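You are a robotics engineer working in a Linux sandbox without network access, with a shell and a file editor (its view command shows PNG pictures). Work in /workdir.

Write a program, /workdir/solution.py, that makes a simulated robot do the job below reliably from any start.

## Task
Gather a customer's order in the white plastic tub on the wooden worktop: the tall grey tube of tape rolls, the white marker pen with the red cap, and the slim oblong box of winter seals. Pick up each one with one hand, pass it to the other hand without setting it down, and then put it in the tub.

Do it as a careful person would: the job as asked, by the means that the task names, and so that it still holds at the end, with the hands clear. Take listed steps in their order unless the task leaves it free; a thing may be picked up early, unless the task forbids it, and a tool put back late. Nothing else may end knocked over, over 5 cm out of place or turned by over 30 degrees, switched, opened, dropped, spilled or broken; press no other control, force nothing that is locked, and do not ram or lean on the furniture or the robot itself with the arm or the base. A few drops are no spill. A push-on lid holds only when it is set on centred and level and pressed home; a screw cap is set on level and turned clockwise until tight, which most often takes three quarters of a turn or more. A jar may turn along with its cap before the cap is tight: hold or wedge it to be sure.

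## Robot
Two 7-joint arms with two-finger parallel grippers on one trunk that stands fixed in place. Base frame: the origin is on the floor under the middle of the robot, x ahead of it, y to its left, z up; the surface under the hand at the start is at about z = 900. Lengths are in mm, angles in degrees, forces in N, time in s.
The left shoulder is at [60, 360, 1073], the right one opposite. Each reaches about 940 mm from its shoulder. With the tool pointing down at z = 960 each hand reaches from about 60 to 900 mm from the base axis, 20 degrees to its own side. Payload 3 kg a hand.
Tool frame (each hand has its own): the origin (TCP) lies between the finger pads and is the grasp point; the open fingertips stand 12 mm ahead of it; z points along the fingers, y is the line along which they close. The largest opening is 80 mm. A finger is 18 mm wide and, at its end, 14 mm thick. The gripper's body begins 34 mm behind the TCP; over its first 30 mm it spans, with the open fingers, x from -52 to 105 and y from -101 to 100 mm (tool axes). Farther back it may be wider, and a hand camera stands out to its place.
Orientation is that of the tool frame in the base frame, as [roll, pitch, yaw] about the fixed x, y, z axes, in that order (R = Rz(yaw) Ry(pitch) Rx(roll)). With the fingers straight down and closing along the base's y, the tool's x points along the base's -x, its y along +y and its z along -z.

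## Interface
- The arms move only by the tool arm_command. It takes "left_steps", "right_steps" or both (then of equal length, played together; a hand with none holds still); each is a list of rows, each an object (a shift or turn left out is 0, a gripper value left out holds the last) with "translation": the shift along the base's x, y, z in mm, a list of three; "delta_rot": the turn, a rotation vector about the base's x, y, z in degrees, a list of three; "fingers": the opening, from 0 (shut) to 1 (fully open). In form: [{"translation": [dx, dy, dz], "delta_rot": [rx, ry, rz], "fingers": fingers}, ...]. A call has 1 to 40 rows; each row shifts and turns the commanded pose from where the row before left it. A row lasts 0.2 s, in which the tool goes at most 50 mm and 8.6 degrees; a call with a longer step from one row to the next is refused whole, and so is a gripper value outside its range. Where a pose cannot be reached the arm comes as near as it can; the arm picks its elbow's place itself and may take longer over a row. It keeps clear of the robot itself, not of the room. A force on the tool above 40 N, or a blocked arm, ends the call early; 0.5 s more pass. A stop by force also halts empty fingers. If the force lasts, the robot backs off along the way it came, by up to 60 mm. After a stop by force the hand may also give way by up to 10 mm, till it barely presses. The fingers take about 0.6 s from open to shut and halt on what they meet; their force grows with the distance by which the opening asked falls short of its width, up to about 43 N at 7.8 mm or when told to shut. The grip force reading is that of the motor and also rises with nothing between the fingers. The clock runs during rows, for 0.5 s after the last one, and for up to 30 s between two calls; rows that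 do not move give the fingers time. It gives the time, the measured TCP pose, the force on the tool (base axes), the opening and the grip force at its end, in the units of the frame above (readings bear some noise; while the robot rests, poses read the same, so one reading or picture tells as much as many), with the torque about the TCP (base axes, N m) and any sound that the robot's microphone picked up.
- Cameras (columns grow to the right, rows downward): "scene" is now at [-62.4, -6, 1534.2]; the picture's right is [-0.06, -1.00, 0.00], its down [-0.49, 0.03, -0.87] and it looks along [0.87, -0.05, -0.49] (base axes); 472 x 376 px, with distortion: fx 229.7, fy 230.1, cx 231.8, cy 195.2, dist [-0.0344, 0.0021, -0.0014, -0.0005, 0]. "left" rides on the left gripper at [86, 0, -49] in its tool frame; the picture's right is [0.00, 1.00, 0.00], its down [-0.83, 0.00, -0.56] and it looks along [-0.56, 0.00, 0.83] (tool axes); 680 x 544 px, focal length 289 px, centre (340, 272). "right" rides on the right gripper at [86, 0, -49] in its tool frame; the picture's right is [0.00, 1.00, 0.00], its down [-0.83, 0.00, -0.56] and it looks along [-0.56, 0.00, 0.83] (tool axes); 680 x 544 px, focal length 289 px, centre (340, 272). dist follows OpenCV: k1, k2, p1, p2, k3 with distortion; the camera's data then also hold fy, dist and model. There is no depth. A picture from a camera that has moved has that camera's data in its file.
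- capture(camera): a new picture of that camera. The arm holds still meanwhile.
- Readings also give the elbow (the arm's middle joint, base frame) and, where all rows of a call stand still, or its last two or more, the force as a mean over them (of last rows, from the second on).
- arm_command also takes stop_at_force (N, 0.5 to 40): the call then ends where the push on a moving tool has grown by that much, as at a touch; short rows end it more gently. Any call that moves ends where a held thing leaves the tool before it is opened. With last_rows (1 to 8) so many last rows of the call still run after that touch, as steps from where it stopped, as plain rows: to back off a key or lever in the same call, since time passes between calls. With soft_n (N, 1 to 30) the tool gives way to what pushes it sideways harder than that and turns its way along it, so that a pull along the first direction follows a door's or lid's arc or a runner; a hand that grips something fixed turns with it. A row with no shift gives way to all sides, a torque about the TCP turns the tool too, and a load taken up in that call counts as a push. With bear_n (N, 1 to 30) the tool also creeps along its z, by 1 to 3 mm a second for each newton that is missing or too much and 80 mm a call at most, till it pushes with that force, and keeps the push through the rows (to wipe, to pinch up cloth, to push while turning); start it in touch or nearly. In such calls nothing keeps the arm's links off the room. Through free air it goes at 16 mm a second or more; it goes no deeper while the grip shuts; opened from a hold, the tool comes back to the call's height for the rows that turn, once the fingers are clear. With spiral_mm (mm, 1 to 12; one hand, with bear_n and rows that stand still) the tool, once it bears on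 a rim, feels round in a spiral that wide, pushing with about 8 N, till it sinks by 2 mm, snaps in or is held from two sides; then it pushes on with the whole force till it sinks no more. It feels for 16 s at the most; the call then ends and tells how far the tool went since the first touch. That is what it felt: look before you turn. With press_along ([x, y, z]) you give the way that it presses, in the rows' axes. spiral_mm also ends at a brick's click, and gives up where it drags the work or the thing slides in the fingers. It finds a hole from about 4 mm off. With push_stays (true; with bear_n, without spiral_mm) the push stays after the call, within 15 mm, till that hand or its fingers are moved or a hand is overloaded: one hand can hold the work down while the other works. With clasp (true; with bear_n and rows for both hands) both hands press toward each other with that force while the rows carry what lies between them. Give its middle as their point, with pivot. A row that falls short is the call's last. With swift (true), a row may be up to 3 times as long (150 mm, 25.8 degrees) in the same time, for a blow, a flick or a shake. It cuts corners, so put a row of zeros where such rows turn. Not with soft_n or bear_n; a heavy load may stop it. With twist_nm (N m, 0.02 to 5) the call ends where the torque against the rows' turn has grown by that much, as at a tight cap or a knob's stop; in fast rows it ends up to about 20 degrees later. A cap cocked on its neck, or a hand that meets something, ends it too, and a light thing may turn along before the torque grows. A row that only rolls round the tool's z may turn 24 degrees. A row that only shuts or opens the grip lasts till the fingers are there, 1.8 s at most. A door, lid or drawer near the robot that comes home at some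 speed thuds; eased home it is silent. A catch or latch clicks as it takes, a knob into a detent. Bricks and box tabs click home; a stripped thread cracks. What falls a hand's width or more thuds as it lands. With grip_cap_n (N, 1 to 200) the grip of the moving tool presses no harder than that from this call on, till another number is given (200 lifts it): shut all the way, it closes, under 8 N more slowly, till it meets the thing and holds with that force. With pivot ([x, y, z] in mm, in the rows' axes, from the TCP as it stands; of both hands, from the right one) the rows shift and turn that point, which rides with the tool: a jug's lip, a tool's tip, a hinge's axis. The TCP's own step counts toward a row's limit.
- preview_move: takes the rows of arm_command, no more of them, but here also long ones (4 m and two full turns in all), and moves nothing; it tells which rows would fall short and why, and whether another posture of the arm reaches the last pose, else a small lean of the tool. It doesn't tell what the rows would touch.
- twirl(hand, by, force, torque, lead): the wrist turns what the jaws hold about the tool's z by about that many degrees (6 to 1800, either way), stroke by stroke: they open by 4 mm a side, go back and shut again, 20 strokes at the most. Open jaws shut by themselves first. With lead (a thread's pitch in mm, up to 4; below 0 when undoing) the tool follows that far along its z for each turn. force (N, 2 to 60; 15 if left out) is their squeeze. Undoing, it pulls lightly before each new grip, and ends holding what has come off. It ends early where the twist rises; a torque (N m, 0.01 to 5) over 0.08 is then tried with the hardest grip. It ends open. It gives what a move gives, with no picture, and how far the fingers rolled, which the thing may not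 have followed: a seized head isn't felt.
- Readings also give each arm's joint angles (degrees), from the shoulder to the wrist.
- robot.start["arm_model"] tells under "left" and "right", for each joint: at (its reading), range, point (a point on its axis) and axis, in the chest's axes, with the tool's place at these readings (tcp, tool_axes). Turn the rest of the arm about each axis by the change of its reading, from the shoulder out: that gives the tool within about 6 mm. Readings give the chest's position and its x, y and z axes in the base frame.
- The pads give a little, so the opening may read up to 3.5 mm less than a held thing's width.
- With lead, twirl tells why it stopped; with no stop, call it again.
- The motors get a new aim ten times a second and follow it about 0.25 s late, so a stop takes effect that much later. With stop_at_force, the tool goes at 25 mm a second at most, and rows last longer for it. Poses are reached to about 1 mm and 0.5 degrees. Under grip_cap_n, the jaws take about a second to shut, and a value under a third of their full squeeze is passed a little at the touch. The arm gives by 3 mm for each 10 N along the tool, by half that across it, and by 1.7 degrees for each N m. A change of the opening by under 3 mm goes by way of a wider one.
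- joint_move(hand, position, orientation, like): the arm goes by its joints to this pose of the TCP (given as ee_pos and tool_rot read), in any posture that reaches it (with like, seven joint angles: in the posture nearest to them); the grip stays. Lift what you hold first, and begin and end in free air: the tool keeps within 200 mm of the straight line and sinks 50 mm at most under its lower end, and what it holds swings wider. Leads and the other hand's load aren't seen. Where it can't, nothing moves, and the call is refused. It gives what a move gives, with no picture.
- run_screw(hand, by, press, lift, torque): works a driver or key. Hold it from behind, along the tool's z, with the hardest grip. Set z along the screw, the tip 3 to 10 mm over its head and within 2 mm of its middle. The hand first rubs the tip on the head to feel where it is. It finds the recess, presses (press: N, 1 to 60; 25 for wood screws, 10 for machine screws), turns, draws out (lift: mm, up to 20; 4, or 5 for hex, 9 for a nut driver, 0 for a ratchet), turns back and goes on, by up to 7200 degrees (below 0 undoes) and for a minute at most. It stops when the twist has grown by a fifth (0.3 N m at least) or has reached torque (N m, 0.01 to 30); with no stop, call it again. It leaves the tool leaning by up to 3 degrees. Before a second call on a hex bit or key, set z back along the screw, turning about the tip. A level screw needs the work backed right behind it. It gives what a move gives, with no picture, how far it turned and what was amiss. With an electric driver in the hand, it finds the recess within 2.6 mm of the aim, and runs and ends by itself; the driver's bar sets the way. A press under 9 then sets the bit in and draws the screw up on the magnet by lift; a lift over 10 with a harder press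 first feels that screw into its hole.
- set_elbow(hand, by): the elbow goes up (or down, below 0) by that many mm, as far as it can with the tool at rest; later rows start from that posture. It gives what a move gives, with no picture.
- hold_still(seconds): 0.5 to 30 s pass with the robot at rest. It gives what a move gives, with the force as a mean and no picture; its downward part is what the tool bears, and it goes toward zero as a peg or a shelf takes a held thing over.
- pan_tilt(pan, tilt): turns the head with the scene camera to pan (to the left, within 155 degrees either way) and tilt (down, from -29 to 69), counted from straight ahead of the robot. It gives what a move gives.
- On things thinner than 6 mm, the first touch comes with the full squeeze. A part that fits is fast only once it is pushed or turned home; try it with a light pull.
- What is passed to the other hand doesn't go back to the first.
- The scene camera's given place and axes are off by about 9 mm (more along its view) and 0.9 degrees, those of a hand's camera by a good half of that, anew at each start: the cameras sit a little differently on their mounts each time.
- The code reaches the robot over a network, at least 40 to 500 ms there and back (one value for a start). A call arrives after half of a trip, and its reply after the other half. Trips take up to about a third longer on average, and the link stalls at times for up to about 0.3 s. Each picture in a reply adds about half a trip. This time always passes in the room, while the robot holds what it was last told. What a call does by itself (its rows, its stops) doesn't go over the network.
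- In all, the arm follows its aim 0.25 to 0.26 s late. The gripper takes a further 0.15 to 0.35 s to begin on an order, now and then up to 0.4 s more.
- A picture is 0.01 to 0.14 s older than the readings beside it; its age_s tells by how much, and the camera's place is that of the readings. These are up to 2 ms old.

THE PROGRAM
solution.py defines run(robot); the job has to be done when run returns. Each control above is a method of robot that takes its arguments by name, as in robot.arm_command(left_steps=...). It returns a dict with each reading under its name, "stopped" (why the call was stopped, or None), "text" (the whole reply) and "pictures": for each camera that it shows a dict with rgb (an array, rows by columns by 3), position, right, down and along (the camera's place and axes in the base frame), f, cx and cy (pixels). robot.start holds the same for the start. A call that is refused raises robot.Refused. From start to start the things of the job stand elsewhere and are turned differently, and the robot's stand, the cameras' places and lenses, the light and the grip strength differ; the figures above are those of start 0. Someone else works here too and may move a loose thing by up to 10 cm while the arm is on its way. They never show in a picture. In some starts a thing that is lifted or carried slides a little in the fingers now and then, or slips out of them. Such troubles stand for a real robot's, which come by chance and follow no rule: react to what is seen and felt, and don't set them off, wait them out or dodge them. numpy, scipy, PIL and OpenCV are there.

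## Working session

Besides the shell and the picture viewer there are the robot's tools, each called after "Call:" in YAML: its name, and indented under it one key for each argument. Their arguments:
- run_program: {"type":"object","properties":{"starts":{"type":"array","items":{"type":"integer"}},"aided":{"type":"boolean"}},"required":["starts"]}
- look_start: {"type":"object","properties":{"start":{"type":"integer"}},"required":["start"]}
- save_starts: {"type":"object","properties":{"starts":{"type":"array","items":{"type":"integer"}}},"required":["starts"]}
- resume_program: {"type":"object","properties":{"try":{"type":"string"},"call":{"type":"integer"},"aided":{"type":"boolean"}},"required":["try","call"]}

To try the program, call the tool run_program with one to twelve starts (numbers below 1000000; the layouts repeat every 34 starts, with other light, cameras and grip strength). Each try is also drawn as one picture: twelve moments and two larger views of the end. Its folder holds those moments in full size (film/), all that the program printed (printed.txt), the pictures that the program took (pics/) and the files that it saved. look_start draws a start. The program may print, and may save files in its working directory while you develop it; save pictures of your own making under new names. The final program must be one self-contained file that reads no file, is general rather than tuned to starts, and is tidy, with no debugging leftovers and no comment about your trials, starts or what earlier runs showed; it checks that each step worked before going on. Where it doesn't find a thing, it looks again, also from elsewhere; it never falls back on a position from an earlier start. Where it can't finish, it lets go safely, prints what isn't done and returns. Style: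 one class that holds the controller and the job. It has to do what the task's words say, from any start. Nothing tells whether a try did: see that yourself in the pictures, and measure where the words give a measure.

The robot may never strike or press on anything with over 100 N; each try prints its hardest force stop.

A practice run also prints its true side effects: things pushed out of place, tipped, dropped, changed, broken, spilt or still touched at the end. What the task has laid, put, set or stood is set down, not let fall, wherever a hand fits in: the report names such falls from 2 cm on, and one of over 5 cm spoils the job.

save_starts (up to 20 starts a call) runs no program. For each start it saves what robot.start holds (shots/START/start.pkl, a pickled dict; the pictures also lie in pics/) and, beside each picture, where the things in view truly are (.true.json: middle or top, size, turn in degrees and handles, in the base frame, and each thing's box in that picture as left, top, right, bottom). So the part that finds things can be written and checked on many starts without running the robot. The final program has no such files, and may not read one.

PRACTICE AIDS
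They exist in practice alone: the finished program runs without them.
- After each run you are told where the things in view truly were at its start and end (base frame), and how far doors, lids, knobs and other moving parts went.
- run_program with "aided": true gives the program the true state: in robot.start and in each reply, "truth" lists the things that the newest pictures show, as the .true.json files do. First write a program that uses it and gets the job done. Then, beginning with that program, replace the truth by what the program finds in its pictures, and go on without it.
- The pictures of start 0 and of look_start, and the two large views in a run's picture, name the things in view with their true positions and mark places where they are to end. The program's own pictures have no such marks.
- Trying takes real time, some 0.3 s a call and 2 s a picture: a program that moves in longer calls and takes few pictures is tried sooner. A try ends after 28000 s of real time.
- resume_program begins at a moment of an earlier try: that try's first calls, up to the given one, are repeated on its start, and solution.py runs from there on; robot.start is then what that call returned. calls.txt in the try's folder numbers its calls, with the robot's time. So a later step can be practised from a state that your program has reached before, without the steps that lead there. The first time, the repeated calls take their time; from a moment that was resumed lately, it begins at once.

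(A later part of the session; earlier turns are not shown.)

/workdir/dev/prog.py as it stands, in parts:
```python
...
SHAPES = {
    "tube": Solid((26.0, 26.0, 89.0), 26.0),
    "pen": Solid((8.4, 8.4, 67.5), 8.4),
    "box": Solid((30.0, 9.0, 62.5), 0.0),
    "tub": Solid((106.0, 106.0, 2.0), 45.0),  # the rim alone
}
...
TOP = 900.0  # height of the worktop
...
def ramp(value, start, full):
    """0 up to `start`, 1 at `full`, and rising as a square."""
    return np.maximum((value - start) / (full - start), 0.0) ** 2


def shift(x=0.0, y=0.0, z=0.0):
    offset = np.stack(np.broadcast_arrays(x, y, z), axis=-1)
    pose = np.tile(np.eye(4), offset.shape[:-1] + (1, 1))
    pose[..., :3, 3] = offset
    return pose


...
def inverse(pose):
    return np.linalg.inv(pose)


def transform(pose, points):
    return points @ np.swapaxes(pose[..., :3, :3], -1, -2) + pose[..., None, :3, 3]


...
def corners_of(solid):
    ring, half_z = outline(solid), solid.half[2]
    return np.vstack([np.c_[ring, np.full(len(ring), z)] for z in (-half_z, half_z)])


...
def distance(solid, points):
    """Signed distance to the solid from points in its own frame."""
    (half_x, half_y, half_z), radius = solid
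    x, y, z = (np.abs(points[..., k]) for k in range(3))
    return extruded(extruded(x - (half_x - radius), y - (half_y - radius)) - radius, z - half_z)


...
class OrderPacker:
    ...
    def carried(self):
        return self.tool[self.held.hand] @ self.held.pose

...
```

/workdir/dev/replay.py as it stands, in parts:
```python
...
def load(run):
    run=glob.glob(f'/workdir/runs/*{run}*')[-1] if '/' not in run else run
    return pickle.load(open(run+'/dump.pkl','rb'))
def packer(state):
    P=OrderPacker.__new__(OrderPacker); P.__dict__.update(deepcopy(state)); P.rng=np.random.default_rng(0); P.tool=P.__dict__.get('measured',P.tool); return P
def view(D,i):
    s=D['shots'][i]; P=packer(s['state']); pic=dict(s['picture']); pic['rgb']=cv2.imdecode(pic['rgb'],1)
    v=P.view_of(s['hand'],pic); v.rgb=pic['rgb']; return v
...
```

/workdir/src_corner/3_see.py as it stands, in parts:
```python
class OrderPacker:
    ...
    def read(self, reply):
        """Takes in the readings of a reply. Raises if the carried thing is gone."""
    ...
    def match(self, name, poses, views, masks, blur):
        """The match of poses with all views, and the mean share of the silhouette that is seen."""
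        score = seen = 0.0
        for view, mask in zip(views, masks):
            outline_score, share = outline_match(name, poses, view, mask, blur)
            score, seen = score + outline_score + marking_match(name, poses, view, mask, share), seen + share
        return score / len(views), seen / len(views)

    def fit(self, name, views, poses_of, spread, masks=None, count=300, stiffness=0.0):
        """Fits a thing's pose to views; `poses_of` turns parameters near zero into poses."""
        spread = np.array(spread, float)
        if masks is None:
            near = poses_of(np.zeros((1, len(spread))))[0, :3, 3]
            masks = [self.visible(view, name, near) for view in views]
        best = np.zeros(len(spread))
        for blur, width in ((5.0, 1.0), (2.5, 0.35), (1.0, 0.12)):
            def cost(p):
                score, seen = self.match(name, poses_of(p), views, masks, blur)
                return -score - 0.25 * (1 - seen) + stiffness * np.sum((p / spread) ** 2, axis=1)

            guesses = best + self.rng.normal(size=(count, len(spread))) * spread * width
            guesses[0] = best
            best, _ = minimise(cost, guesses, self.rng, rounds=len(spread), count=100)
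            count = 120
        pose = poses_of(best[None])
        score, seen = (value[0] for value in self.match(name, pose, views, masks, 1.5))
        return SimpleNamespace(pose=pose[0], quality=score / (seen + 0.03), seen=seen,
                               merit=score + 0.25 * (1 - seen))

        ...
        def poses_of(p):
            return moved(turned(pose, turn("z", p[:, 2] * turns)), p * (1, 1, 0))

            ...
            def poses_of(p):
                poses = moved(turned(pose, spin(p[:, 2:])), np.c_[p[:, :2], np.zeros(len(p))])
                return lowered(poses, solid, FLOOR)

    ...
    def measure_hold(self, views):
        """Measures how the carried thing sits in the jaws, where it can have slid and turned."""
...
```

```bash
cd /workdir; cat src/5_move.py src/6_job.py
```

```text
    # ------------------------------------------------------------ moving

    def rows(self, hand, poses, step, angle=7.5):
        """Rows of arm_command that take a hand along poses."""
        rows, now = [], self.tool[hand]
        for pose, following in zip(poses, list(poses[1:]) + [None]):
            if following is not None and close(now, following, step, angle):
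                continue
            offset, rotvec = (pose - now)[:3, 3], rotvec_between(now, pose)
            count = int(max(np.linalg.norm(offset) / step, np.linalg.norm(rotvec) / angle)) + 1
            rows += count * [{"translation": (offset / count).tolist(), "delta_rot": (rotvec / count).tolist()}]
            now = pose
        return rows

    def command(self, hand, rows, **options):
        """Runs rows; tells whether they ran to their end."""
        reply = self.robot.arm_command(**{f"{hand}_steps": rows}, **options)
        stopped = reply["stopped"]
        if stopped and self.held and "left the tool" in stopped:
            reply = self.robot.hold_still(seconds=0.5)
        self.read(reply)
        return not stopped

    def follow(self, hand, poses, step=40.0, gap=None, **options):
        """Moves along poses; tells whether nothing stopped the hand."""
        rows = self.rows(hand, poses, step)
        if gap is not None:
            rows[0] = {**rows[0], "fingers": gap / FULL_GAP}
        return all(self.command(hand, rows[k:k + 40], **options) for k in range(0, len(rows), 40))

    def feel(self, hand, poses, step=5.0):
        """Moves slowly along poses, and stops at a touch."""
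        return self.follow(hand, poses, step, stop_at_force=4.0)

    def set_gap(self, hand, gap):
        self.command(hand, [{"fingers": min(gap / FULL_GAP, 1.0)}])

    def reachable(self, hand, poses):
        rows = self.rows(hand, poses, 150.0, 16.0)
        return "fall short" not in self.robot.preview_move(**{f"{hand}_steps": rows[:40]})["text"]

    def travel(self, hand, goal, gap=None):
        """Goes to a pose through free air; empty jaws open to `gap` on the way."""
        gap, step = (None, 32.0) if self.carries(hand) else (gap, 48.0)
        for _ in range(3):
            if close(self.tool[hand], goal, 4.0, 2.0):
                break
            path = self.plan_path(hand, goal, max(gap or 0.0, self.gap[hand]))
            if self.reachable(hand, path) and not self.follow(hand, path, step, gap):
                raise RuntimeError(f"the {hand} hand is stopped on its way")
            self.raise_elbow(hand)
        if not close(self.tool[hand], goal, 8.0, 4.0):
            raise RuntimeError(f"the {hand} hand cannot get where it should")
        if gap is not None and abs(gap - self.gap[hand]) > 3:
            self.set_gap(hand, gap)

    def raise_elbow(self, hand):
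        """Brings an elbow that has swung aside back to the top, where the plans expect it."""
        astray = posture(hand, self.tool[hand]).balls[0] - self.elbow[hand]
        if np.linalg.norm(astray) > 70 and astray[2] > 8:
            self.read(self.robot.set_elbow(hand=hand, by=float(astray[2])))

    def unwind(self, hand):
        """High up in free air, undoes a twist of the upper arm against the shoulder."""
        third, fourth = self.joints[hand][2:4]
        if abs(third) > 45 and not self.carries(hand):
            pose = self.tool[hand]
            self.read(self.robot.joint_move(
                hand=hand, position=pose[:3, 3].tolist(),
                orientation=Rotation.from_matrix(pose[:3, :3]).as_euler("xyz", True).tolist(),
                like=[0.0, 5.0, 0.0, fourth, 0.0, 90.0, float(posture(hand, pose).roll)]))

    def touch_down(self, hand, goal):
        """Lowers the carried thing the last bit to a goal until it bears on what is under it."""
        self.feel(hand, [moved(goal, -16 * UP)], 2.0)
        for _ in range(4):
            self.command(hand, [{"translation": [0, 0, -0.7]}] + 3 * [{"translation": [0, 0, 0]}])
            if self.force[hand][2] > 1.5:
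                break

    def let_go(self, hand):
        """Opens the jaws and draws them off the thing."""
        self.held = None
        self.set_gap(hand, self.gap[hand] + RELEASE)
        clear = moved(self.tool[hand], 40 * unit(UP - self.tool[hand][:3, 2]))
        self.follow(hand, [clear], 8.0)
        self.follow(hand, [moved(clear, 50 * unit(UP - 0.5 * clear[:3, 2]))], 25.0)

    def set_down(self):
        """Lowers the carried thing straight onto what is under it, and lets go."""
        hand = self.held.hand
        goal = lowered(self.carried(), SHAPES[self.held.name], TOP) @ inverse(self.held.pose)
        if goal[2, 3] + 10 > self.tool[hand][2, 3] or self.feel(hand, [moved(goal, 10 * UP)]):
            self.touch_down(hand, goal)
        self.let_go(hand)

    def side_pose(self, hand, x, y, z, heading=0.0):
        """A pose with the fingers down, given for the left hand and mirrored for the right."""
        return shift(x, SIDE[hand] * y, z) @ turn("z", SIDE[hand] * heading) @ turn("y", 180)

    def park(self, hand):
        self.travel(hand, self.side_pose(hand, 610, 520, TOP + 350), FULL_GAP)
        self.unwind(hand)

    def spread_hands(self, *spot):
        """Takes each hand to its own side, first the one that reaches farther across."""
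        for hand in sorted(OTHER, key=lambda hand: SIDE[hand] * self.tool[hand][1, 3]):
            self.travel(hand, self.side_pose(hand, *spot), FULL_GAP)

    def watch_tub(self, hand, way):
        """Puts the free hand where it sees into the tub and is clear of the other's way."""
        x, y = self.places["tub"][0, 3], SIDE[hand] * self.places["tub"][1, 3]
        for aside, ahead in product((270, 330, 390, 450), np.minimum(x - 60, (660, 600, 540))):
            pose = self.side_pose(hand, ahead, y + aside, TOP + 350, np.degrees(np.arctan2(-aside, x - ahead)))
            room = np.min(self.apart(OTHER[hand], way, FULL_GAP, pose, FULL_GAP))
            if room > 50 and posture(hand, pose).strain < 0.7:
                self.travel(hand, pose, FULL_GAP)
                return

    # ------------------------------------------------------------ the job

    def find_worktop(self):
        self.measure_worktop([self.view_of(hand, self.robot.start["pictures"][hand]) for hand in OTHER])
        for _ in range(2):
            if self.worktop is None:
                self.wood = {}
                for hand in OTHER:
                    self.follow(hand, [moved(self.tool[hand], (30, 0, 50))])
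                self.measure_worktop(self.look(*OTHER))
        if self.worktop is None:
            raise RuntimeError("the worktop is not seen")

    def survey(self, first=0):
        """Looks over the worktop from one viewpoint after another until everything is found."""
        viewpoints = VIEWPOINTS[first:] + VIEWPOINTS[:first]
        self.spread_hands(*viewpoints[0])
        self.places = {name: pose for name, pose in self.places.items() if name == "tub" or name in self.packed}
        for spot in viewpoints:
            self.spread_hands(*spot)
            views = self.look(*OTHER)
            self.recheck(views)
            tub = None if "tub" in self.places else self.search("tub", views)
            if tub:
                self.note_place("tub", tub.pose)
            self.identify(views)
            if not self.missing():
                return
        if "tub" not in self.places:
            raise RuntimeError("the tub is not seen")
        if not self.held:
            self.look_into_tub(self.missing())

    def look_into_tub(self, names):
        """Looks for things in the tub from close above it."""
        hand, views = "left" if self.places["tub"][1, 3] > 0 else "right", []
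        self.park(OTHER[hand])
        for side in (-1, 1):
            self.travel(hand, self.plan_view(hand, side), FULL_GAP)
            views += self.look(hand)
        for name in names:
            self.confirm(name, views)

    def confirm(self, name, views):
        """Counts a thing as packed if the views show it in the tub."""
        fit = self.search_tub(name, views, self.places.get(name))
        if fit:
            self.places[name] = fit.pose
            self.packed.add(name)
            self.unconfirmed.discard(name)

    def drag(self, name):
        """Draws a lying thing that no hand can grasp to where one can."""
        plan = min((self.plan_drag(name, hand) for hand in OTHER), key=lambda plan: plan.cost)
        if plan.cost > INFEASIBLE or self.places[name][2, 3] > TOP + 28:
            raise RuntimeError(f"the {name} cannot be taken from where it is")
        hand = plan.hand
        self.park(OTHER[hand])
        self.travel(hand, moved(plan.tool, 30 * UP), 0.0)
        self.feel(hand, [moved(plan.tool, -6 * UP)], 3.0)
        if close(self.tool[hand], plan.tool, 5.0, 3.0):
            self.follow(hand, [moved(self.tool[hand], plan.pull)], 8.0, bear_n=5.0, press_along=[0, 0, -1])
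        self.follow(hand, [moved(self.tool[hand], 60 * UP)], 20.0)

    def pick(self, name):
        """Lifts a thing, with a plan for the tub or, where there is none, to bring it within reach."""
        grasp, put = self.plan_packing(name)
        if max(grasp.cost, put.cost) > INFEASIBLE:
            grasp, put = min((self.plan_grasp(name, hand) for hand in OTHER), key=lambda grasp: grasp.cost), None
            if grasp.cost > INFEASIBLE:
                self.drag(name)
                raise RuntimeError(f"the {name} had to be drawn out first")
        hand = grasp.hand
        self.park(OTHER[hand])
        for _ in range(3):
            self.travel(hand, grasp.tool @ shift(z=-HOVER), grasp.gap)
            before = dict(self.places)
            self.recheck(self.look(hand))
            if self.places.keys() != before.keys():
                raise RuntimeError("something has been moved")
            if all(close(before[each], self.places[each], 8.0 if each == name else 20.0, 10.0) for each in before):
                break
            grasp = self.plan_grasp(name, hand)
            if grasp.cost > INFEASIBLE:
                raise RuntimeError(f"the {name} has been moved out of reach")
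        else:
            raise RuntimeError(f"the {name} does not stay where it is")
        tool = self.places[name] @ inverse(before[name]) @ grasp.tool
        self.follow(hand, [tool @ shift(z=-55.0)], 20.0)
        self.feel(hand, [tool])
        if not close(self.tool[hand], tool, 5.0, 3.0):
            self.follow(hand, [tool @ shift(z=-HOVER)], 20.0)
            raise RuntimeError(f"the way to the {name} is not free")
        if not close(self.tool[hand], tool, 0.8, 1.0):
            self.follow(hand, [tool])
        self.set_gap(hand, 0.0)
        if abs(self.gap[hand] - grasp.width) > 7:
            self.set_gap(hand, grasp.gap)
            self.follow(hand, [tool @ shift(z=-HOVER)], 20.0)
            raise RuntimeError(f"the {name} is not in the jaws")
        del self.places[name]
        self.held = SimpleNamespace(name=name, hand=hand, pose=grasp.hold, passed=False, put=put)
        self.follow(hand, [moved(self.tool[hand], 35 * unit(2 * UP - tool[:3, 2]))], 12.0)
        self.measure_hold(self.look(hand))
        if distance(SHAPES[name], (inverse(self.held.pose) @ shift(z=4.0))[:3, 3]) > 0:
            self.set_down()
            raise RuntimeError(f"the {name} has slid to the fingertips")

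    def hand_over(self):
        held = self.held
        giver, taker = held.hand, OTHER[held.hand]
        width = 2 * SHAPES[held.name].half[1]
        gap = min(width + 34, FULL_GAP)
        meeting = self.plan_pass(held.put.hold, gap)
        if meeting.cost > INFEASIBLE:
            raise RuntimeError(f"the hands have no room to pass the {held.name}")
        self.travel(giver, meeting.giver)
        self.travel(taker, meeting.taker @ shift(z=-HOVER), gap)
        try:
            for _ in range(4):
                if not self.measure_hold(self.look(*OTHER)):
                    raise RuntimeError(f"the {held.name} is not made out in the jaws")
                goal = self.carried() @ meeting.grip
                if close(self.tool[taker], goal, 4.0, 5.0):
                    break
                if self.apart(taker, goal, gap, self.tool[giver], self.gap[giver] + RELEASE)[0] < 4 \
                        or not close(meeting.taker, goal, 30.0, 15.0):
                    raise RuntimeError(f"the {held.name} has shifted in the jaws")
                behind = (inverse(goal) @ self.tool[taker])[2, 3]
                if behind < -45:
                    self.follow(taker, [goal @ shift(z=-45.0)], 15.0)
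                if not self.feel(taker, [goal]):
                    raise RuntimeError(f"the way to the {held.name} is not free")
            self.set_gap(taker, 0.0)
            if abs(self.gap[taker] - width) > 7:
                self.set_gap(taker, gap)
                raise RuntimeError(f"the {taker} hand has missed the {held.name}")
        except RuntimeError:
            self.follow(taker, [self.tool[taker] @ shift(z=-40.0)], 15.0)
            raise
        held.pose = inverse(self.tool[taker]) @ self.carried()
        held.hand, held.passed = taker, True
        self.givers[held.name] = giver
        self.set_gap(giver, self.gap[giver] + RELEASE)
        self.follow(giver, [self.tool[giver] @ shift(z=-HOVER)], 18.0)

    def put(self):
        held = self.held
        name, hand = held.name, held.hand
        self.park(OTHER[hand])
        for attempt in range(4):
            if "tub" not in self.places:
                self.survey()
                self.park(OTHER[hand])
            plan = held.put = self.plan_put(name, hand, held.pose, held.put)
            if plan.cost > INFEASIBLE:
                raise RuntimeError(f"the {name} does not go into the tub as it is held")
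            if attempt and close(self.tool[hand], plan.way[0], 25.0, 12.0):
                break
            self.travel(hand, plan.way[0])
            self.watch_tub(OTHER[hand], plan.way)
            views = self.look(*OTHER)
            self.measure_hold(views)
            self.recheck(views)
        else:
            raise RuntimeError(f"the {name} does not come to rest over the tub")
        self.travel(hand, plan.way[0])
        final = plan.way[-1]
        self.feel(hand, list(plan.way[1:-1]) + [moved(final, 10 * UP)])
        if self.tool[hand][2, 3] - final[2, 3] > 25:
            self.blocked.append(final[:2, 3])
            self.follow(hand, [pose for pose in plan.way[::-1] if pose[2, 3] > self.tool[hand][2, 3] - 5], 12.0)
            raise RuntimeError(f"the way into the tub is not free for the {name}")
        self.touch_down(hand, final)
        self.places[name], self.blocked = settled(name, self.carried(), self.places["tub"]), []
        self.packed.add(name)
        self.unconfirmed.add(name)
        self.let_go(hand)
        self.confirm(name, self.look(*OTHER))

    def set_aside(self):
        """Sets the carried thing down on a free part of the worktop, or else where it is."""
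        hand = self.held.hand
        try:
            self.park(OTHER[hand])
            self.travel(hand, moved(self.plan_aside(), 50 * UP))
        finally:
            if self.held:
                self.set_down()

    def pack(self, name):
        """Takes one thing through its steps, and tries again or starts over where one goes wrong."""
        stuck = 0
        for attempt in range(8):
            try:
                if self.held and (stuck > 2 or self.held.name != name):
                    self.set_aside()
                if not self.held:
                    if attempt or self.missing():
                        self.survey(attempt // 2)
                    if name not in self.places or name in self.packed:
                        return
                    self.pick(name)
                if self.held.put is None:
                    self.set_aside()
                    continue
                if not self.held.passed:
                    self.hand_over()
                self.put()
                return
            except (RuntimeError, self.robot.Refused) as trouble:
                print(f"Setback with the {name}: {trouble}.")
                stuck = stuck + 1 if self.held else 0

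    def check_result(self):
        """Empties the hands, looks that nothing is left outside the tub, and leaves them high above it."""
        if self.held:
            self.set_aside()
        if self.packed & self.unconfirmed and "tub" in self.places:
            self.look_into_tub(self.packed & self.unconfirmed)
        self.survey()

    def report(self):
        for name in ORDER:
            if name not in self.packed:
                print(f"Not done: the {name} is not in the tub.")
            elif name not in self.givers:
                print(f"Not done: the {name} got into the tub without being passed.")
            elif name in self.unconfirmed:
                print(f"Not confirmed: the {name} was passed and set down in the tub, but is not made out there.")
            else:
                print(f"Done: the {name} was passed and is in the tub.")

    def do_job(self):
        for _ in range(3):
            try:
                if self.worktop is None:
                    self.find_worktop()
                for name in ORDER:
                    if name not in self.packed:
                        self.pack(name)
                self.check_result()
                if len(self.packed) == len(ORDER):
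                    break
            except (RuntimeError, self.robot.Refused) as trouble:
                print(f"Setback: {trouble}.")
        self.report()


def run(robot):
    OrderPacker(robot).do_job()
```

```bash
cd /workdir; cat dev/build.py dev/hooks.py dev/replay.py; ls runs | tail -40
```

```text
import glob,sys
src=''.join(open(f).read() for f in sorted(glob.glob('/workdir/src/*.py')))
open('/workdir/dev/prog.py','w').write(src)
if len(sys.argv)>1:
    if sys.argv[1]=='dev': src+=open('/workdir/dev/hooks.py').read()
    open('/workdir/solution.py','w').write(src)


# ================= development hooks =================
import pickle, time, traceback
from copy import deepcopy
np.set_printoptions(suppress=True, precision=1, linewidth=200)
NM = {'tape tube': 'tube', 'white tub': 'tub', 'marker pen': 'pen', 'half-size winter seal box': 'box'}


class Spy:
    def __init__(s, robot):
        s.r, s.Refused, s.start, s.time, s.truth, s.npic, s.last = robot, robot.Refused, robot.start, 0, {}, 0, robot.start
        s.note(robot.start); s.calls = 0; s.joints = []

    def note(s, r):
        s.time = r.get('time', s.time)
        s.seen = {NM[t['name']]: t for t in r.get('truth') or [] if t['name'] in NM}
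        s.truth.update(s.seen)

    def __getattr__(s, k):
        def f(**kw):
            r = getattr(s.r, k)(**kw); s.calls += 1
            if k == 'capture':
                s.note(r); s.npic += 1
            elif k == 'preview_move':
                if 'fall short' in r['text']: log('PREVIEW', r['text'][:400])
            else:
                s.time = r.get('time', s.time); s.last = r
                for h in OTHER:
                    if h + '_steps' in kw or kw.get('hand') == h:
                        s.joints.append((h, r[h + '_ee_pos'], r[h + '_tool_rot'], r[h + '_joint angles'], r[h + '_elbow']))
                if k in ('set_elbow', 'joint_move'): log(k, kw.get('hand'), kw.get('by'), r[kw['hand'] + '_joint angles'])
                if r['stopped']: log('STOP', r['stopped'][:110], [r[h + '_ft_force'] for h in OTHER if h + '_steps' in kw])
            return r
        return f


LOG = []
def log(*a):
    LOG.append(f'{SPY.time:6.1f} c{SPY.calls:<3} ' + ' '.join(str(x) for x in a))
    open('log.txt', 'a').write(LOG[-1] + '\n')


class Dev(OrderPacker):
    shots = []

    def err(s, name, pose):
        t = SPY.truth.get(name)
        if not t: return ''
        d = pose[:3, 3] - t['centre']
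        if name == 'tub': d[2] = 0; e = (np.degrees(np.arctan2(pose[1, 0], pose[0, 0])) - t['yaw'] + 45) % 90 - 45
        elif name == 'tube': e = np.degrees(np.arccos(abs(pose[2, 2]))) - min(t['tilt'], 180 - t['tilt'])
        else: e = (np.degrees(np.arctan2(pose[1, 2], pose[0, 2])) - t['yaw'] + 90) % 180 - 90
        return f'err {d} {e:.0f}' + (' BIG' if np.linalg.norm(d) > 7 else '')

    def view_of(s, hand, picture):
        v = super().view_of(hand, picture)
        v.id = len(s.shots)
        s.shots.append(dict(hand=hand, picture={k: (cv2.imencode('.png', x)[1] if k == 'rgb' else x) for k, x in picture.items()}, truth=deepcopy(SPY.truth),
                            state=s.state()))
        return v

    def state(s):
        return deepcopy({k: x for k, x in s.__dict__.items() if k not in ('robot', 'rng', 'events')})

    def event(s, kind, views, **kw):
        s.events.append(dict(kind=kind, views=[v.id for v in views], state=s.state(), truth=deepcopy(SPY.truth), **kw))

    def calibrate(s, hand, picture):
        super().calibrate(hand, picture)
        if hand not in s.mount: log('CALIBRATION FAILED', hand)

    def search(s, name, views, around=None):
        s.event('search', views, name=name, around=around); s.quiet = True
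        f = super().search(name, views, around); s.quiet = False
        s.events[-1]['fit'] = f
        log('search' if around is None else '  near', name, [v.id for v in views], *((f'L{f.likeness:.2f} q{f.quality:.2f} s{f.seen:.2f}', f.pose[:3, 3], s.err(name, f.pose)) if f else ('none',)))
        return f

    def search_tub(s, name, views, *a):
        s.event('search_tub', views, name=name, args=a); s.quiet = True
        f = super().search_tub(name, views, *a); s.quiet = False
        s.events[-1]['fit'] = f
        t = SPY.truth.get(name, {})
        log('in tub', name, [v.id for v in views], *((f'q{f.quality:.2f} s{f.seen:.2f}', f.pose[:3, 3], s.err(name, f.pose)) if f else ('none',)), t.get('tilt'), t.get('foot_top_z'))
        return f

    def recheck(s, views):
        s.event('recheck', views); return super().recheck(views)

    def measure_hold(s, views):
        s.event('hold', views); b = s.held.pose
        r = super().measure_hold(views)
        s.events[-1]['pose'] = s.carried()
        d = s.held.pose @ inverse(b)
        log('hold', r, 'change', d[:3, 3], rotvec_between(np.eye(4), d))
        return r

    quiet = False
    def fit(s, name, views, *a, **k):
        f = super().fit(name, views, *a, **k)
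        if not s.quiet: log('  fit', name, [v.id for v in views], f'q{f.quality:.2f} s{f.seen:.2f}', s.err(name, f.pose))
        return f

    def plan_grasp(s, name, hand):
        g = super().plan_grasp(name, hand)
        log('plan_grasp' if s is MAIN else '    try grasp', name, hand, f'{g.cost:.1f}', g.tool[:3, 3], 'z', g.tool[:3, 2] * 100); return g

    def plan_put(s, name, hand, *a, **k):
        g = super().plan_put(name, hand, *a, **k)
        log('plan_put' if s is MAIN else '    try put', name, hand, f'{g.cost:.1f}', g.choice); return g

    def plan_packing(s, name):
        g, p = super().plan_packing(name)
        log('packing', name, g.hand, f'{g.cost:.1f} {p.cost:.1f}', p.choice); return g, p

    def plan_pass(s, *a):
        g = super().plan_pass(*a)
        log('plan_pass', f'{g.cost:.1f}', g.giver[:3, 3], g.giver[:3, 2] * 100, g.taker[:3, 3], g.taker[:3, 2] * 100); return g

    def set_gap(s, hand, gap):
        try: super().set_gap(hand, gap)
        finally: log('gap', hand, f'{gap:.0f} ->', s.gap[hand], 'F', SPY.last[hand + '_ft_force'], 'at', s.tool[hand][:3, 3])


def staged(k):
    def f(s, *a, **kw):
        log('==', k, *[x for x in a if isinstance(x, (str, tuple))])
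        try: return getattr(OrderPacker, k)(s, *a, **kw)
        except Exception as e:
            log('!!', k, repr(e)); raise
    return f
for k in ('survey', 'pick', 'hand_over', 'put', 'set_aside', 'look_into_tub', 'set_down', 'check_result', 'drag'):
    if hasattr(OrderPacker, k): setattr(Dev, k, staged(k))


def run(robot):
    global SPY, MAIN
    SPY = Spy(robot); Dev.shots = []
    MAIN = P = Dev(SPY); P.events = []
    try:
        P.do_job()
    except Exception:
        print(traceback.format_exc()[-900:]); log(traceback.format_exc())
    finally:
        pickle.dump(dict(shots=Dev.shots, events=P.events, joints=SPY.joints), open('dump.pkl', 'wb'))
        print('time', SPY.time, 'pics', SPY.npic, 'calls', SPY.calls, 'cpu', round(time.process_time()))


def _touch(s, hand, goal):
    log('touch from', s.tool[hand][:3, 3], 'goal', goal[:3, 3])
    OrderPacker.touch_down(s, hand, goal)
    log('touched at', (s.tool[hand] - goal)[:3, 3], 'F', s.force[hand], 'M', SPY.last[hand + '_moment'])
Dev.touch_down = _touch
import sys,pickle,types,glob
from copy import deepcopy
sys.path.insert(0,'/workdir/dev')
from prog import *
np.set_printoptions(suppress=True,precision=1,linewidth=200)
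def load(run):
    run=glob.glob(f'/workdir/runs/*{run}*')[-1] if '/' not in run else run
    return pickle.load(open(run+'/dump.pkl','rb'))
def packer(state):
    P=OrderPacker.__new__(OrderPacker); P.__dict__.update(deepcopy(state)); P.rng=np.random.default_rng(0); P.tool=P.__dict__.get('measured',P.tool); return P
def view(D,i):
    s=D['shots'][i]; P=packer(s['state']); pic=dict(s['picture']); pic['rgb']=cv2.imdecode(pic['rgb'],1)
    v=P.view_of(s['hand'],pic); v.rgb=pic['rgb']; return v
def draw(img,v,name,pose,col):
    u,w,d=project(v,transform(pose,corners_of(SHAPES[name])))
    if (d>5).all(): cv2.polylines(img,[cv2.convexHull(np.c_[u,w].astype(np.int32))],True,col,1)
def sheet(imgs,path,cols=2,scale=1):
    imgs=list(imgs)
    while len(imgs)%cols: imgs.append(np.zeros_like(imgs[0]))
    im=np.vstack([np.hstack(imgs[k:k+cols]) for k in range(0,len(imgs),cols)])
    cv2.imwrite(path,cv2.resize(im,None,fx=scale,fy=scale,interpolation=cv2.INTER_AREA)[...,::-1])
if __name__=='__main__':
    D=load(sys.argv[1]); out=[]
    for i in map(int,sys.argv[2:]):
        v=view(D,i); img=v.rgb.copy(); st=D['shots'][i]['state']
        for n,p in st['places'].items(): draw(img,v,n,p,(0,200,255))
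        for e in D['events']:
            if i in e['views']:
                if e.get('fit'): draw(img,v,e['name'],e['fit'].pose,(0,255,0))
                if 'pose' in e: draw(img,v,e['state']['held'].name,e['pose'],(255,0,255))
        cv2.putText(img,str(i),(5,20),0,0.7,(255,255,0),2); out.append(img)
    n=len(out); sheet(out,'/workdir/pics/replay.png',cols=2 if n<5 else 3,scale=1 if n<5 else 0.7)
017_start54
017_start56
017_start57
017_start58
017_start60
017_start61
017_start64
017_start65
017_start66
017_start67
023_start61
024_start61
025_start1009
025_start1051
025_start1055
025_start1056
025_start1064
025_start1073
025_start1076
025_start1084
025_start1089
025_start1094
025_start1095
025_start1098
026_start1095
027_start13
027_start2
028_start39
029_start100
029_start68
029_start70
029_start74
029_start78
029_start81
029_start83
029_start87
029_start90
029_start91
029_start94
029_start97
```

```bash
cd /workdir; export OPENBLAS_NUM_THREADS=1; grep -n -v "try \|near " runs/029_start97/log.txt | sed -n 60,140p | cut -c1-200; cd dev; python3 replay.py 029_start97 31 35 39 44
```

```text
80: 195.2 c88  == put
81: 200.4 c90  plan_put pen left 2.6 [-32.9 -22.3 -22.5  -3.3  15.7  -1.7  16.6   5.3]
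82: 214.0 c97    fit pen [22, 23] q0.43 s0.74 err [ 2.7  1.3 -2.1] -0
83: 214.0 c97    fit pen [22, 23] q0.43 s0.73 err [ 2.4  1.2 -2. ] -1
84: 214.0 c97  hold True change [-0.5 -0.1  1.3] [ 0.  -0.5  0.1]
85: 214.0 c97    fit tub [22, 23] q0.69 s0.73 err [-0.3  0.9  0. ] 2
87: 214.0 c97    fit box [23] q0.81 s0.87 err [-1.4 -1.9  0. ] -1
89: 214.0 c97  plan_put pen left 2.5 [-32.  -23.9 -23.2  -3.5  12.5  -0.4  17.4   4. ]
90: 227.2 c100 touch from [ 828.3  141.6 1025. ] goal [ 828.6  140.9 1016.9]
91: 229.8 c101 STOP stopped in row 9 (left hand): the force on the tool changed by as much as was asked; the commanded pose now li [[-0.7, 0.4, 0.3]]
92: 233.1 c103 touched at [-0.2  0.3 -3. ] F [-0.1 -0.5  3. ] M [0.03, -0.08, 0.02]
93: 234.5 c104 gap left 43 -> 42.7 F [0.0, 0.1, -0.8] at [ 828.4  141.1 1012.2]
94: 239.3 c109 in tub pen [24, 25] none 115 [902.0, 1033.0]
95: 239.3 c109 == pick box
99: 239.3 c109 packing box right 1.5 0.4 [-45.7  37.   -6.7   3.2 -13.3  11.9  16.    7.1]
100: 257.4 c115   fit box [26] q0.80 s1.00 err [ 0.8 -1.7  0. ] -1
102: 265.9 c119 gap right 0 -> 17.2 F [-0.5, 0.7, 0.5] at [ 914.6 -299.   940.5]
103: 268.8 c122   fit box [27] q0.81 s0.65 err [ 1.2  0.2 -1.6] 1
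104: 268.8 c122   fit box [27] q0.82 s0.66 err [ 5.1 -2.8 -7. ] 2 BIG
105: 268.8 c122 hold True change [-1.2  0.1 -1.1] [-0.1  6.1 -0.1]
106: 268.8 c122 == hand_over
107: 268.8 c122 plan_pass 4.1 [ 617.1  188.4 1053.3] [ 38.5   0.4 -92.3] [ 651.9  260.1 1023.8] [-31.3 -94.9   2.7]
108: 274.9 c124 STOP stopped in row 10 (right hand): the held thing left the tool; the commanded pose is now the measured one [[-0.1, 1.2, -0.4]]
109: 276.3 c125 !! hand_over RuntimeError('the box slipped out')
110: 276.3 c125 == survey
111: 285.8 c132   fit tub [28, 29] q0.51 s0.67 err [-2.9  6.5  0. ] 0 BIG
113: 285.8 c132 search tube [28, 29] none
114: 285.8 c132 search pen [28, 29] none
115: 285.8 c132 search box [28, 29] L1.50 q0.64 s1.00 [ 896.7 -179.9  909. ] err [-1.3  5.1  0. ] 0
116: 285.8 c132 search tube [28, 29] none
117: 285.8 c132 search pen [28, 29] none
118: 285.8 c132 == pick box
122: 285.8 c132 packing box right 1.7 0.4 [-40.6  34.1  -6.1   3.9 -17.1  13.8  16.8   8. ]
123: 311.1 c138   fit box [30] q0.90 s1.00 err [ 1.1 -0.9  0. ] -1
125: 316.9 c140 STOP stopped in row 12 (right hand): the force on the tool changed by as much as was asked; the commanded pose now  [[-0.2, 0.4, 0.4]]
126: 320.1 c142 gap right 0 -> 58.5 F [-0.8, 0.4, 0.2] at [ 867.9 -166.2  916.1]
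127: 322.8 c145   fit box [31] q0.61 s0.57 err [ 3.4  0.1 -0.4] 2
128: 322.8 c145   fit box [31] q0.70 s0.84 err [  1.3   1.5 -33.3] 3 BIG
129: 322.8 c145 hold True change [-2.2  0.2 16.9] [-0.5 29.9 -0.3]
130: 322.8 c145 == set_down
131: 322.8 c145 touch from [ 864.7 -164.7  949.7] goal [ 864.7 -164.7  978.9]
132: 332.8 c150 touched at [  0.4   0.  -18.5] F [ 0.7  0.2 -2.1] M [-0.01, 0.0, -0.02]
133: 334.1 c151 gap right 82 -> 79.8 F [0.1, -0.9, -0.5] at [ 865.2 -164.7  960.5]
134: 337.4 c153 !! pick RuntimeError('the box has slid to the fingertips')
135: 337.4 c153 == survey
136: 345.4 c160   fit tub [32] q0.64 s0.79 err [-1.  8.  0.] 1 BIG
138: 345.4 c160 search tube [32, 33] L1.04 q0.48 s0.50 [ 907.3 -211.2  926. ] err [  -8.7 -366.2  -67. ] 90 BIG
139: 345.4 c160 search pen [32, 33] none
140: 345.4 c160 search box [32, 33] L1.45 q0.76 s0.50 [ 898.1 -182.2  909. ] err [3.1 1.8 0. ] 0
141: 345.4 c160 search tube [32, 33] none
142: 345.4 c160 search pen [32, 33] none
143: 345.4 c160 == pick box
147: 345.4 c160 packing box right 1.9 0.3 [-45.9  27.   -6.    2.6 -12.1  13.9  17.6   6.3]
148: 367.7 c166   fit box [34] q0.89 s1.00 err [ 1.8 -0.9  0. ] 0
150: 375.8 c170 gap right 0 -> 58.7 F [0.3, 0.9, 0.0] at [ 865.  -164.6  915.4]
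151: 378.6 c173   fit box [35] q0.61 s0.58 err [ 3.  -0.2 -0.8] 2
152: 378.6 c173   fit box [35] q0.70 s0.84 err [  1.2   0.7 -33.4] 3 BIG
153: 378.6 c173 hold True change [-3.4  0.3 16.5] [-0.6 29.3 -0. ]
154: 378.6 c173 == set_down
155: 378.6 c173 touch from [ 862.  -163.7  950.9] goal [ 862.  -163.7  978. ]
156: 388.1 c178 touched at [ -0.3   0.7 -19. ] F [-1.1  0.2 -0.6] M [0.0, 0.04, -0.01]
157: 389.5 c179 gap right 83 -> 79.5 F [0.8, -0.5, 0.0] at [ 861.8 -162.6  958.7]
158: 392.6 c181 !! pick RuntimeError('the box has slid to the fingertips')
159: 392.6 c181 == survey
160: 400.7 c188   fit tub [36] q0.64 s0.79 err [-0.8  8.1  0. ] 1 BIG
162: 400.7 c188 search tube [36, 37] L1.04 q0.48 s0.50 [ 904.9 -209.7  926. ] err [ -11.1 -364.7  -67. ] 90 BIG
163: 400.7 c188 search pen [36, 37] none
164: 400.7 c188 search box [36, 37] L1.45 q0.76 s0.50 [ 896.  -181.1  909. ] err [3.  0.9 0. ] 0
165: 400.7 c188 search tube [36, 37] none
166: 400.7 c188 search pen [36, 37] none
167: 400.7 c188 == pick box
171: 400.7 c188 packing box right 1.8 0.4 [-47.4  32.   -5.7   3.9 -24.6  13.8  16.2   7. ]
172: 423.6 c194   fit box [38] q0.90 s1.00 err [ 1.1 -1.3  0. ] 0
174: 432.6 c198 gap right 0 -> 58.6 F [1.2, -0.4, -0.1] at [ 862.1 -162.2  915.6]
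175: 435.3 c201   fit box [39] q0.60 s0.58 err [ 2.9  0.9 -0.3] 2
176: 435.3 c201   fit box [39] q0.70 s0.84 err [  0.2   2.9 -31.9] 3 BIG
177: 435.3 c201 hold True change [-2.   0.6 14.9] [ 0.  29.1  0.2]
178: 435.3 c201 == set_down
179: 435.3 c201 touch from [ 859.8 -161.6  951.1] goal [ 859.8 -161.6  976.2]
180: 444.8 c206 touched at [  0.    0.4 -18.9] F [ 1.3 -0.1 -0.8] M [-0.03, -0.01, 0.01]
181: 446.0 c207 gap right 83 -> 79.6 F [-0.1, -0.3, 0.0] at [ 859.8 -161.2  957.3]
```

View /workdir/pics/replay.png

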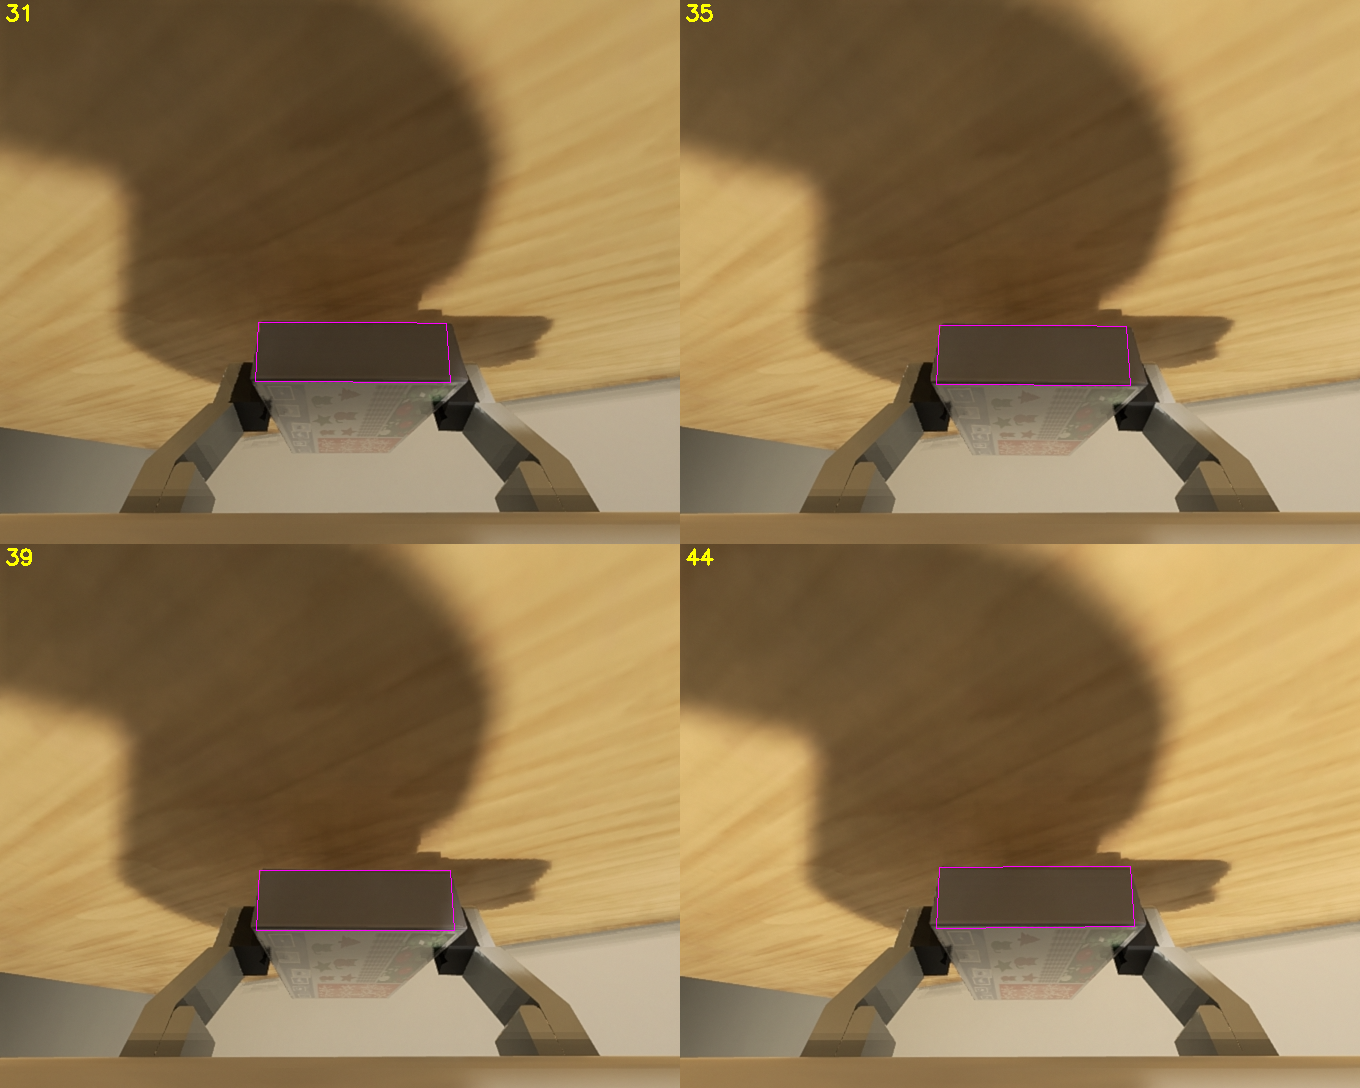

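```bash
cd /workdir; export OPENBLAS_NUM_THREADS=1; cp -r src src_ctx8
cat > dev/t_hold.py <<'EOF'
import sys,glob,time
from replay import *
single = len(sys.argv)>1 and sys.argv[1]=='1'
runs=sorted(glob.glob('/workdir/runs/02[5-9]_*'))
part=int(sys.argv[2]); 
for r in runs[part::2]:
    try: D=pickle.load(open(r+'/dump.pkl','rb'))
    except Exception: continue
    for e in D['events']:
        if e['kind']!='hold' or (len(e['views'])==1)!=single: continue
        P=packer(e['state']); name=P.held.name
        t=e['truth'].get(name)
        if not t: continue
        vs=[view(D,i) for i in e['views']]
        before=P.carried()
        ok=P.measure_hold(vs)
        now=P.carried()
        tip=distance(SHAPES[name], (inverse(P.held.pose) @ shift(z=4.0))[:3, 3])
        er=lambda p: np.linalg.norm(p[:3,3]-t['centre'])
        print(r[-14:],e['views'],name,ok,f'before {er(before):.0f} old {er(e["pose"]):.0f} new {er(now):.0f} tip {tip:.1f}', 'BIG' if er(now)>8 else '', 'TIP' if tip>0 else '',flush=True)
EOF
python3 - <<'EOF'
import re
p='/workdir/src/3_see.py'; s=open(p).read()
s=s.replace('''            def cost(p):
                score, seen = self.match(name, poses_of(p), views, masks, blur)
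                return -score - 0.25 * (1 - seen) + stiffness * np.sum((p / spread) ** 2, axis=1)
''','''            def cost(p):
                poses = poses_of(p)
                score, seen = self.match(name, poses, views, masks, blur)
                sunk = ramp(transform(poses, corners)[..., 2].min(axis=1), TOP - 2, TOP - 8)
                return -score - 0.25 * (1 - seen) + sunk + stiffness * np.sum((p / spread) ** 2, axis=1)
''')
s=s.replace('''        spread = np.array(spread, float)
        if masks is None:''','''        spread, corners = np.array(spread, float), corners_of(SHAPES[name])
        if masks is None:''')
open(p,'w').write(s)
EOF
python3 dev/build.py; cd dev; (python3 t_hold.py 1 0 > /tmp/h0.txt 2>&1 & python3 t_hold.py 1 1 > /tmp/h1.txt 2>&1; wait); cat /tmp/h0.txt /tmp/h1.txt | wc -l; cat /tmp/h0.txt /tmp/h1.txt | awk '$NF=="BIG"||$NF=="TIP"|| $8>8 || /Error/'
```

```text
108
/025_start1009 [6] tube True before 12 old 9 new 8 tip -12.7 BIG 
/025_start1076 [17] pen True before 3 old 11 new 8 tip -4.9  
ns/029_start70 [34] box True before 27 old 3 new 3 tip 0.2  TIP
ns/029_start70 [38] box True before 3 old 3 new 4 tip 2.3  TIP
ns/029_start70 [42] box True before 3 old 2 new 18 tip 4.8 BIG TIP
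ns/029_start94 [14] tube True before 22 old 16 new 48 tip -4.7 BIG 
/025_start1094 [25] box True before 1 old 5 new 9 tip -8.7 BIG 
/025_start1098 [25] box True before 1 old 9 new 2 tip -8.6  
ns/029_start87 [40] pen True before 1 old 39 new 2 tip -6.4  
ns/029_start87 [44] pen True before 1 old 40 new 2 tip -7.1  
ns/029_start87 [48] pen True before 2 old 40 new 3 tip -5.9  
ns/029_start91 [12] tube True before 11 old 10 new 8 tip -17.0  
ns/029_start97 [31] box True before 2 old 33 new 3 tip -5.6  
ns/029_start97 [35] box True before 2 old 33 new 20 tip 0.7 BIG TIP
ns/029_start97 [39] box True before 2 old 32 new 3 tip -6.4  
ns/029_start97 [44] box True before 2 old 33 new 3 tip -6.0  
ns/029_start97 [48] box True before 1 old 32 new 2 tip -5.6  
ns/029_start97 [52] box True before 1 old 34 new 4 tip -5.0  
ns/029_start97 [56] box True before 3 old 34 new 3 tip -5.3  
ns/029_start97 [62] box True before 2 old 22 new 2 tip -5.8  
ns/029_start97 [66] box True before 1 old 33 new 2 tip -6.1  
ns/029_start97 [76] box True before 1 old 34 new 3 tip -6.5  
ns/029_start97 [80] box True before 1 old 37 new 3 tip -5.7  
```

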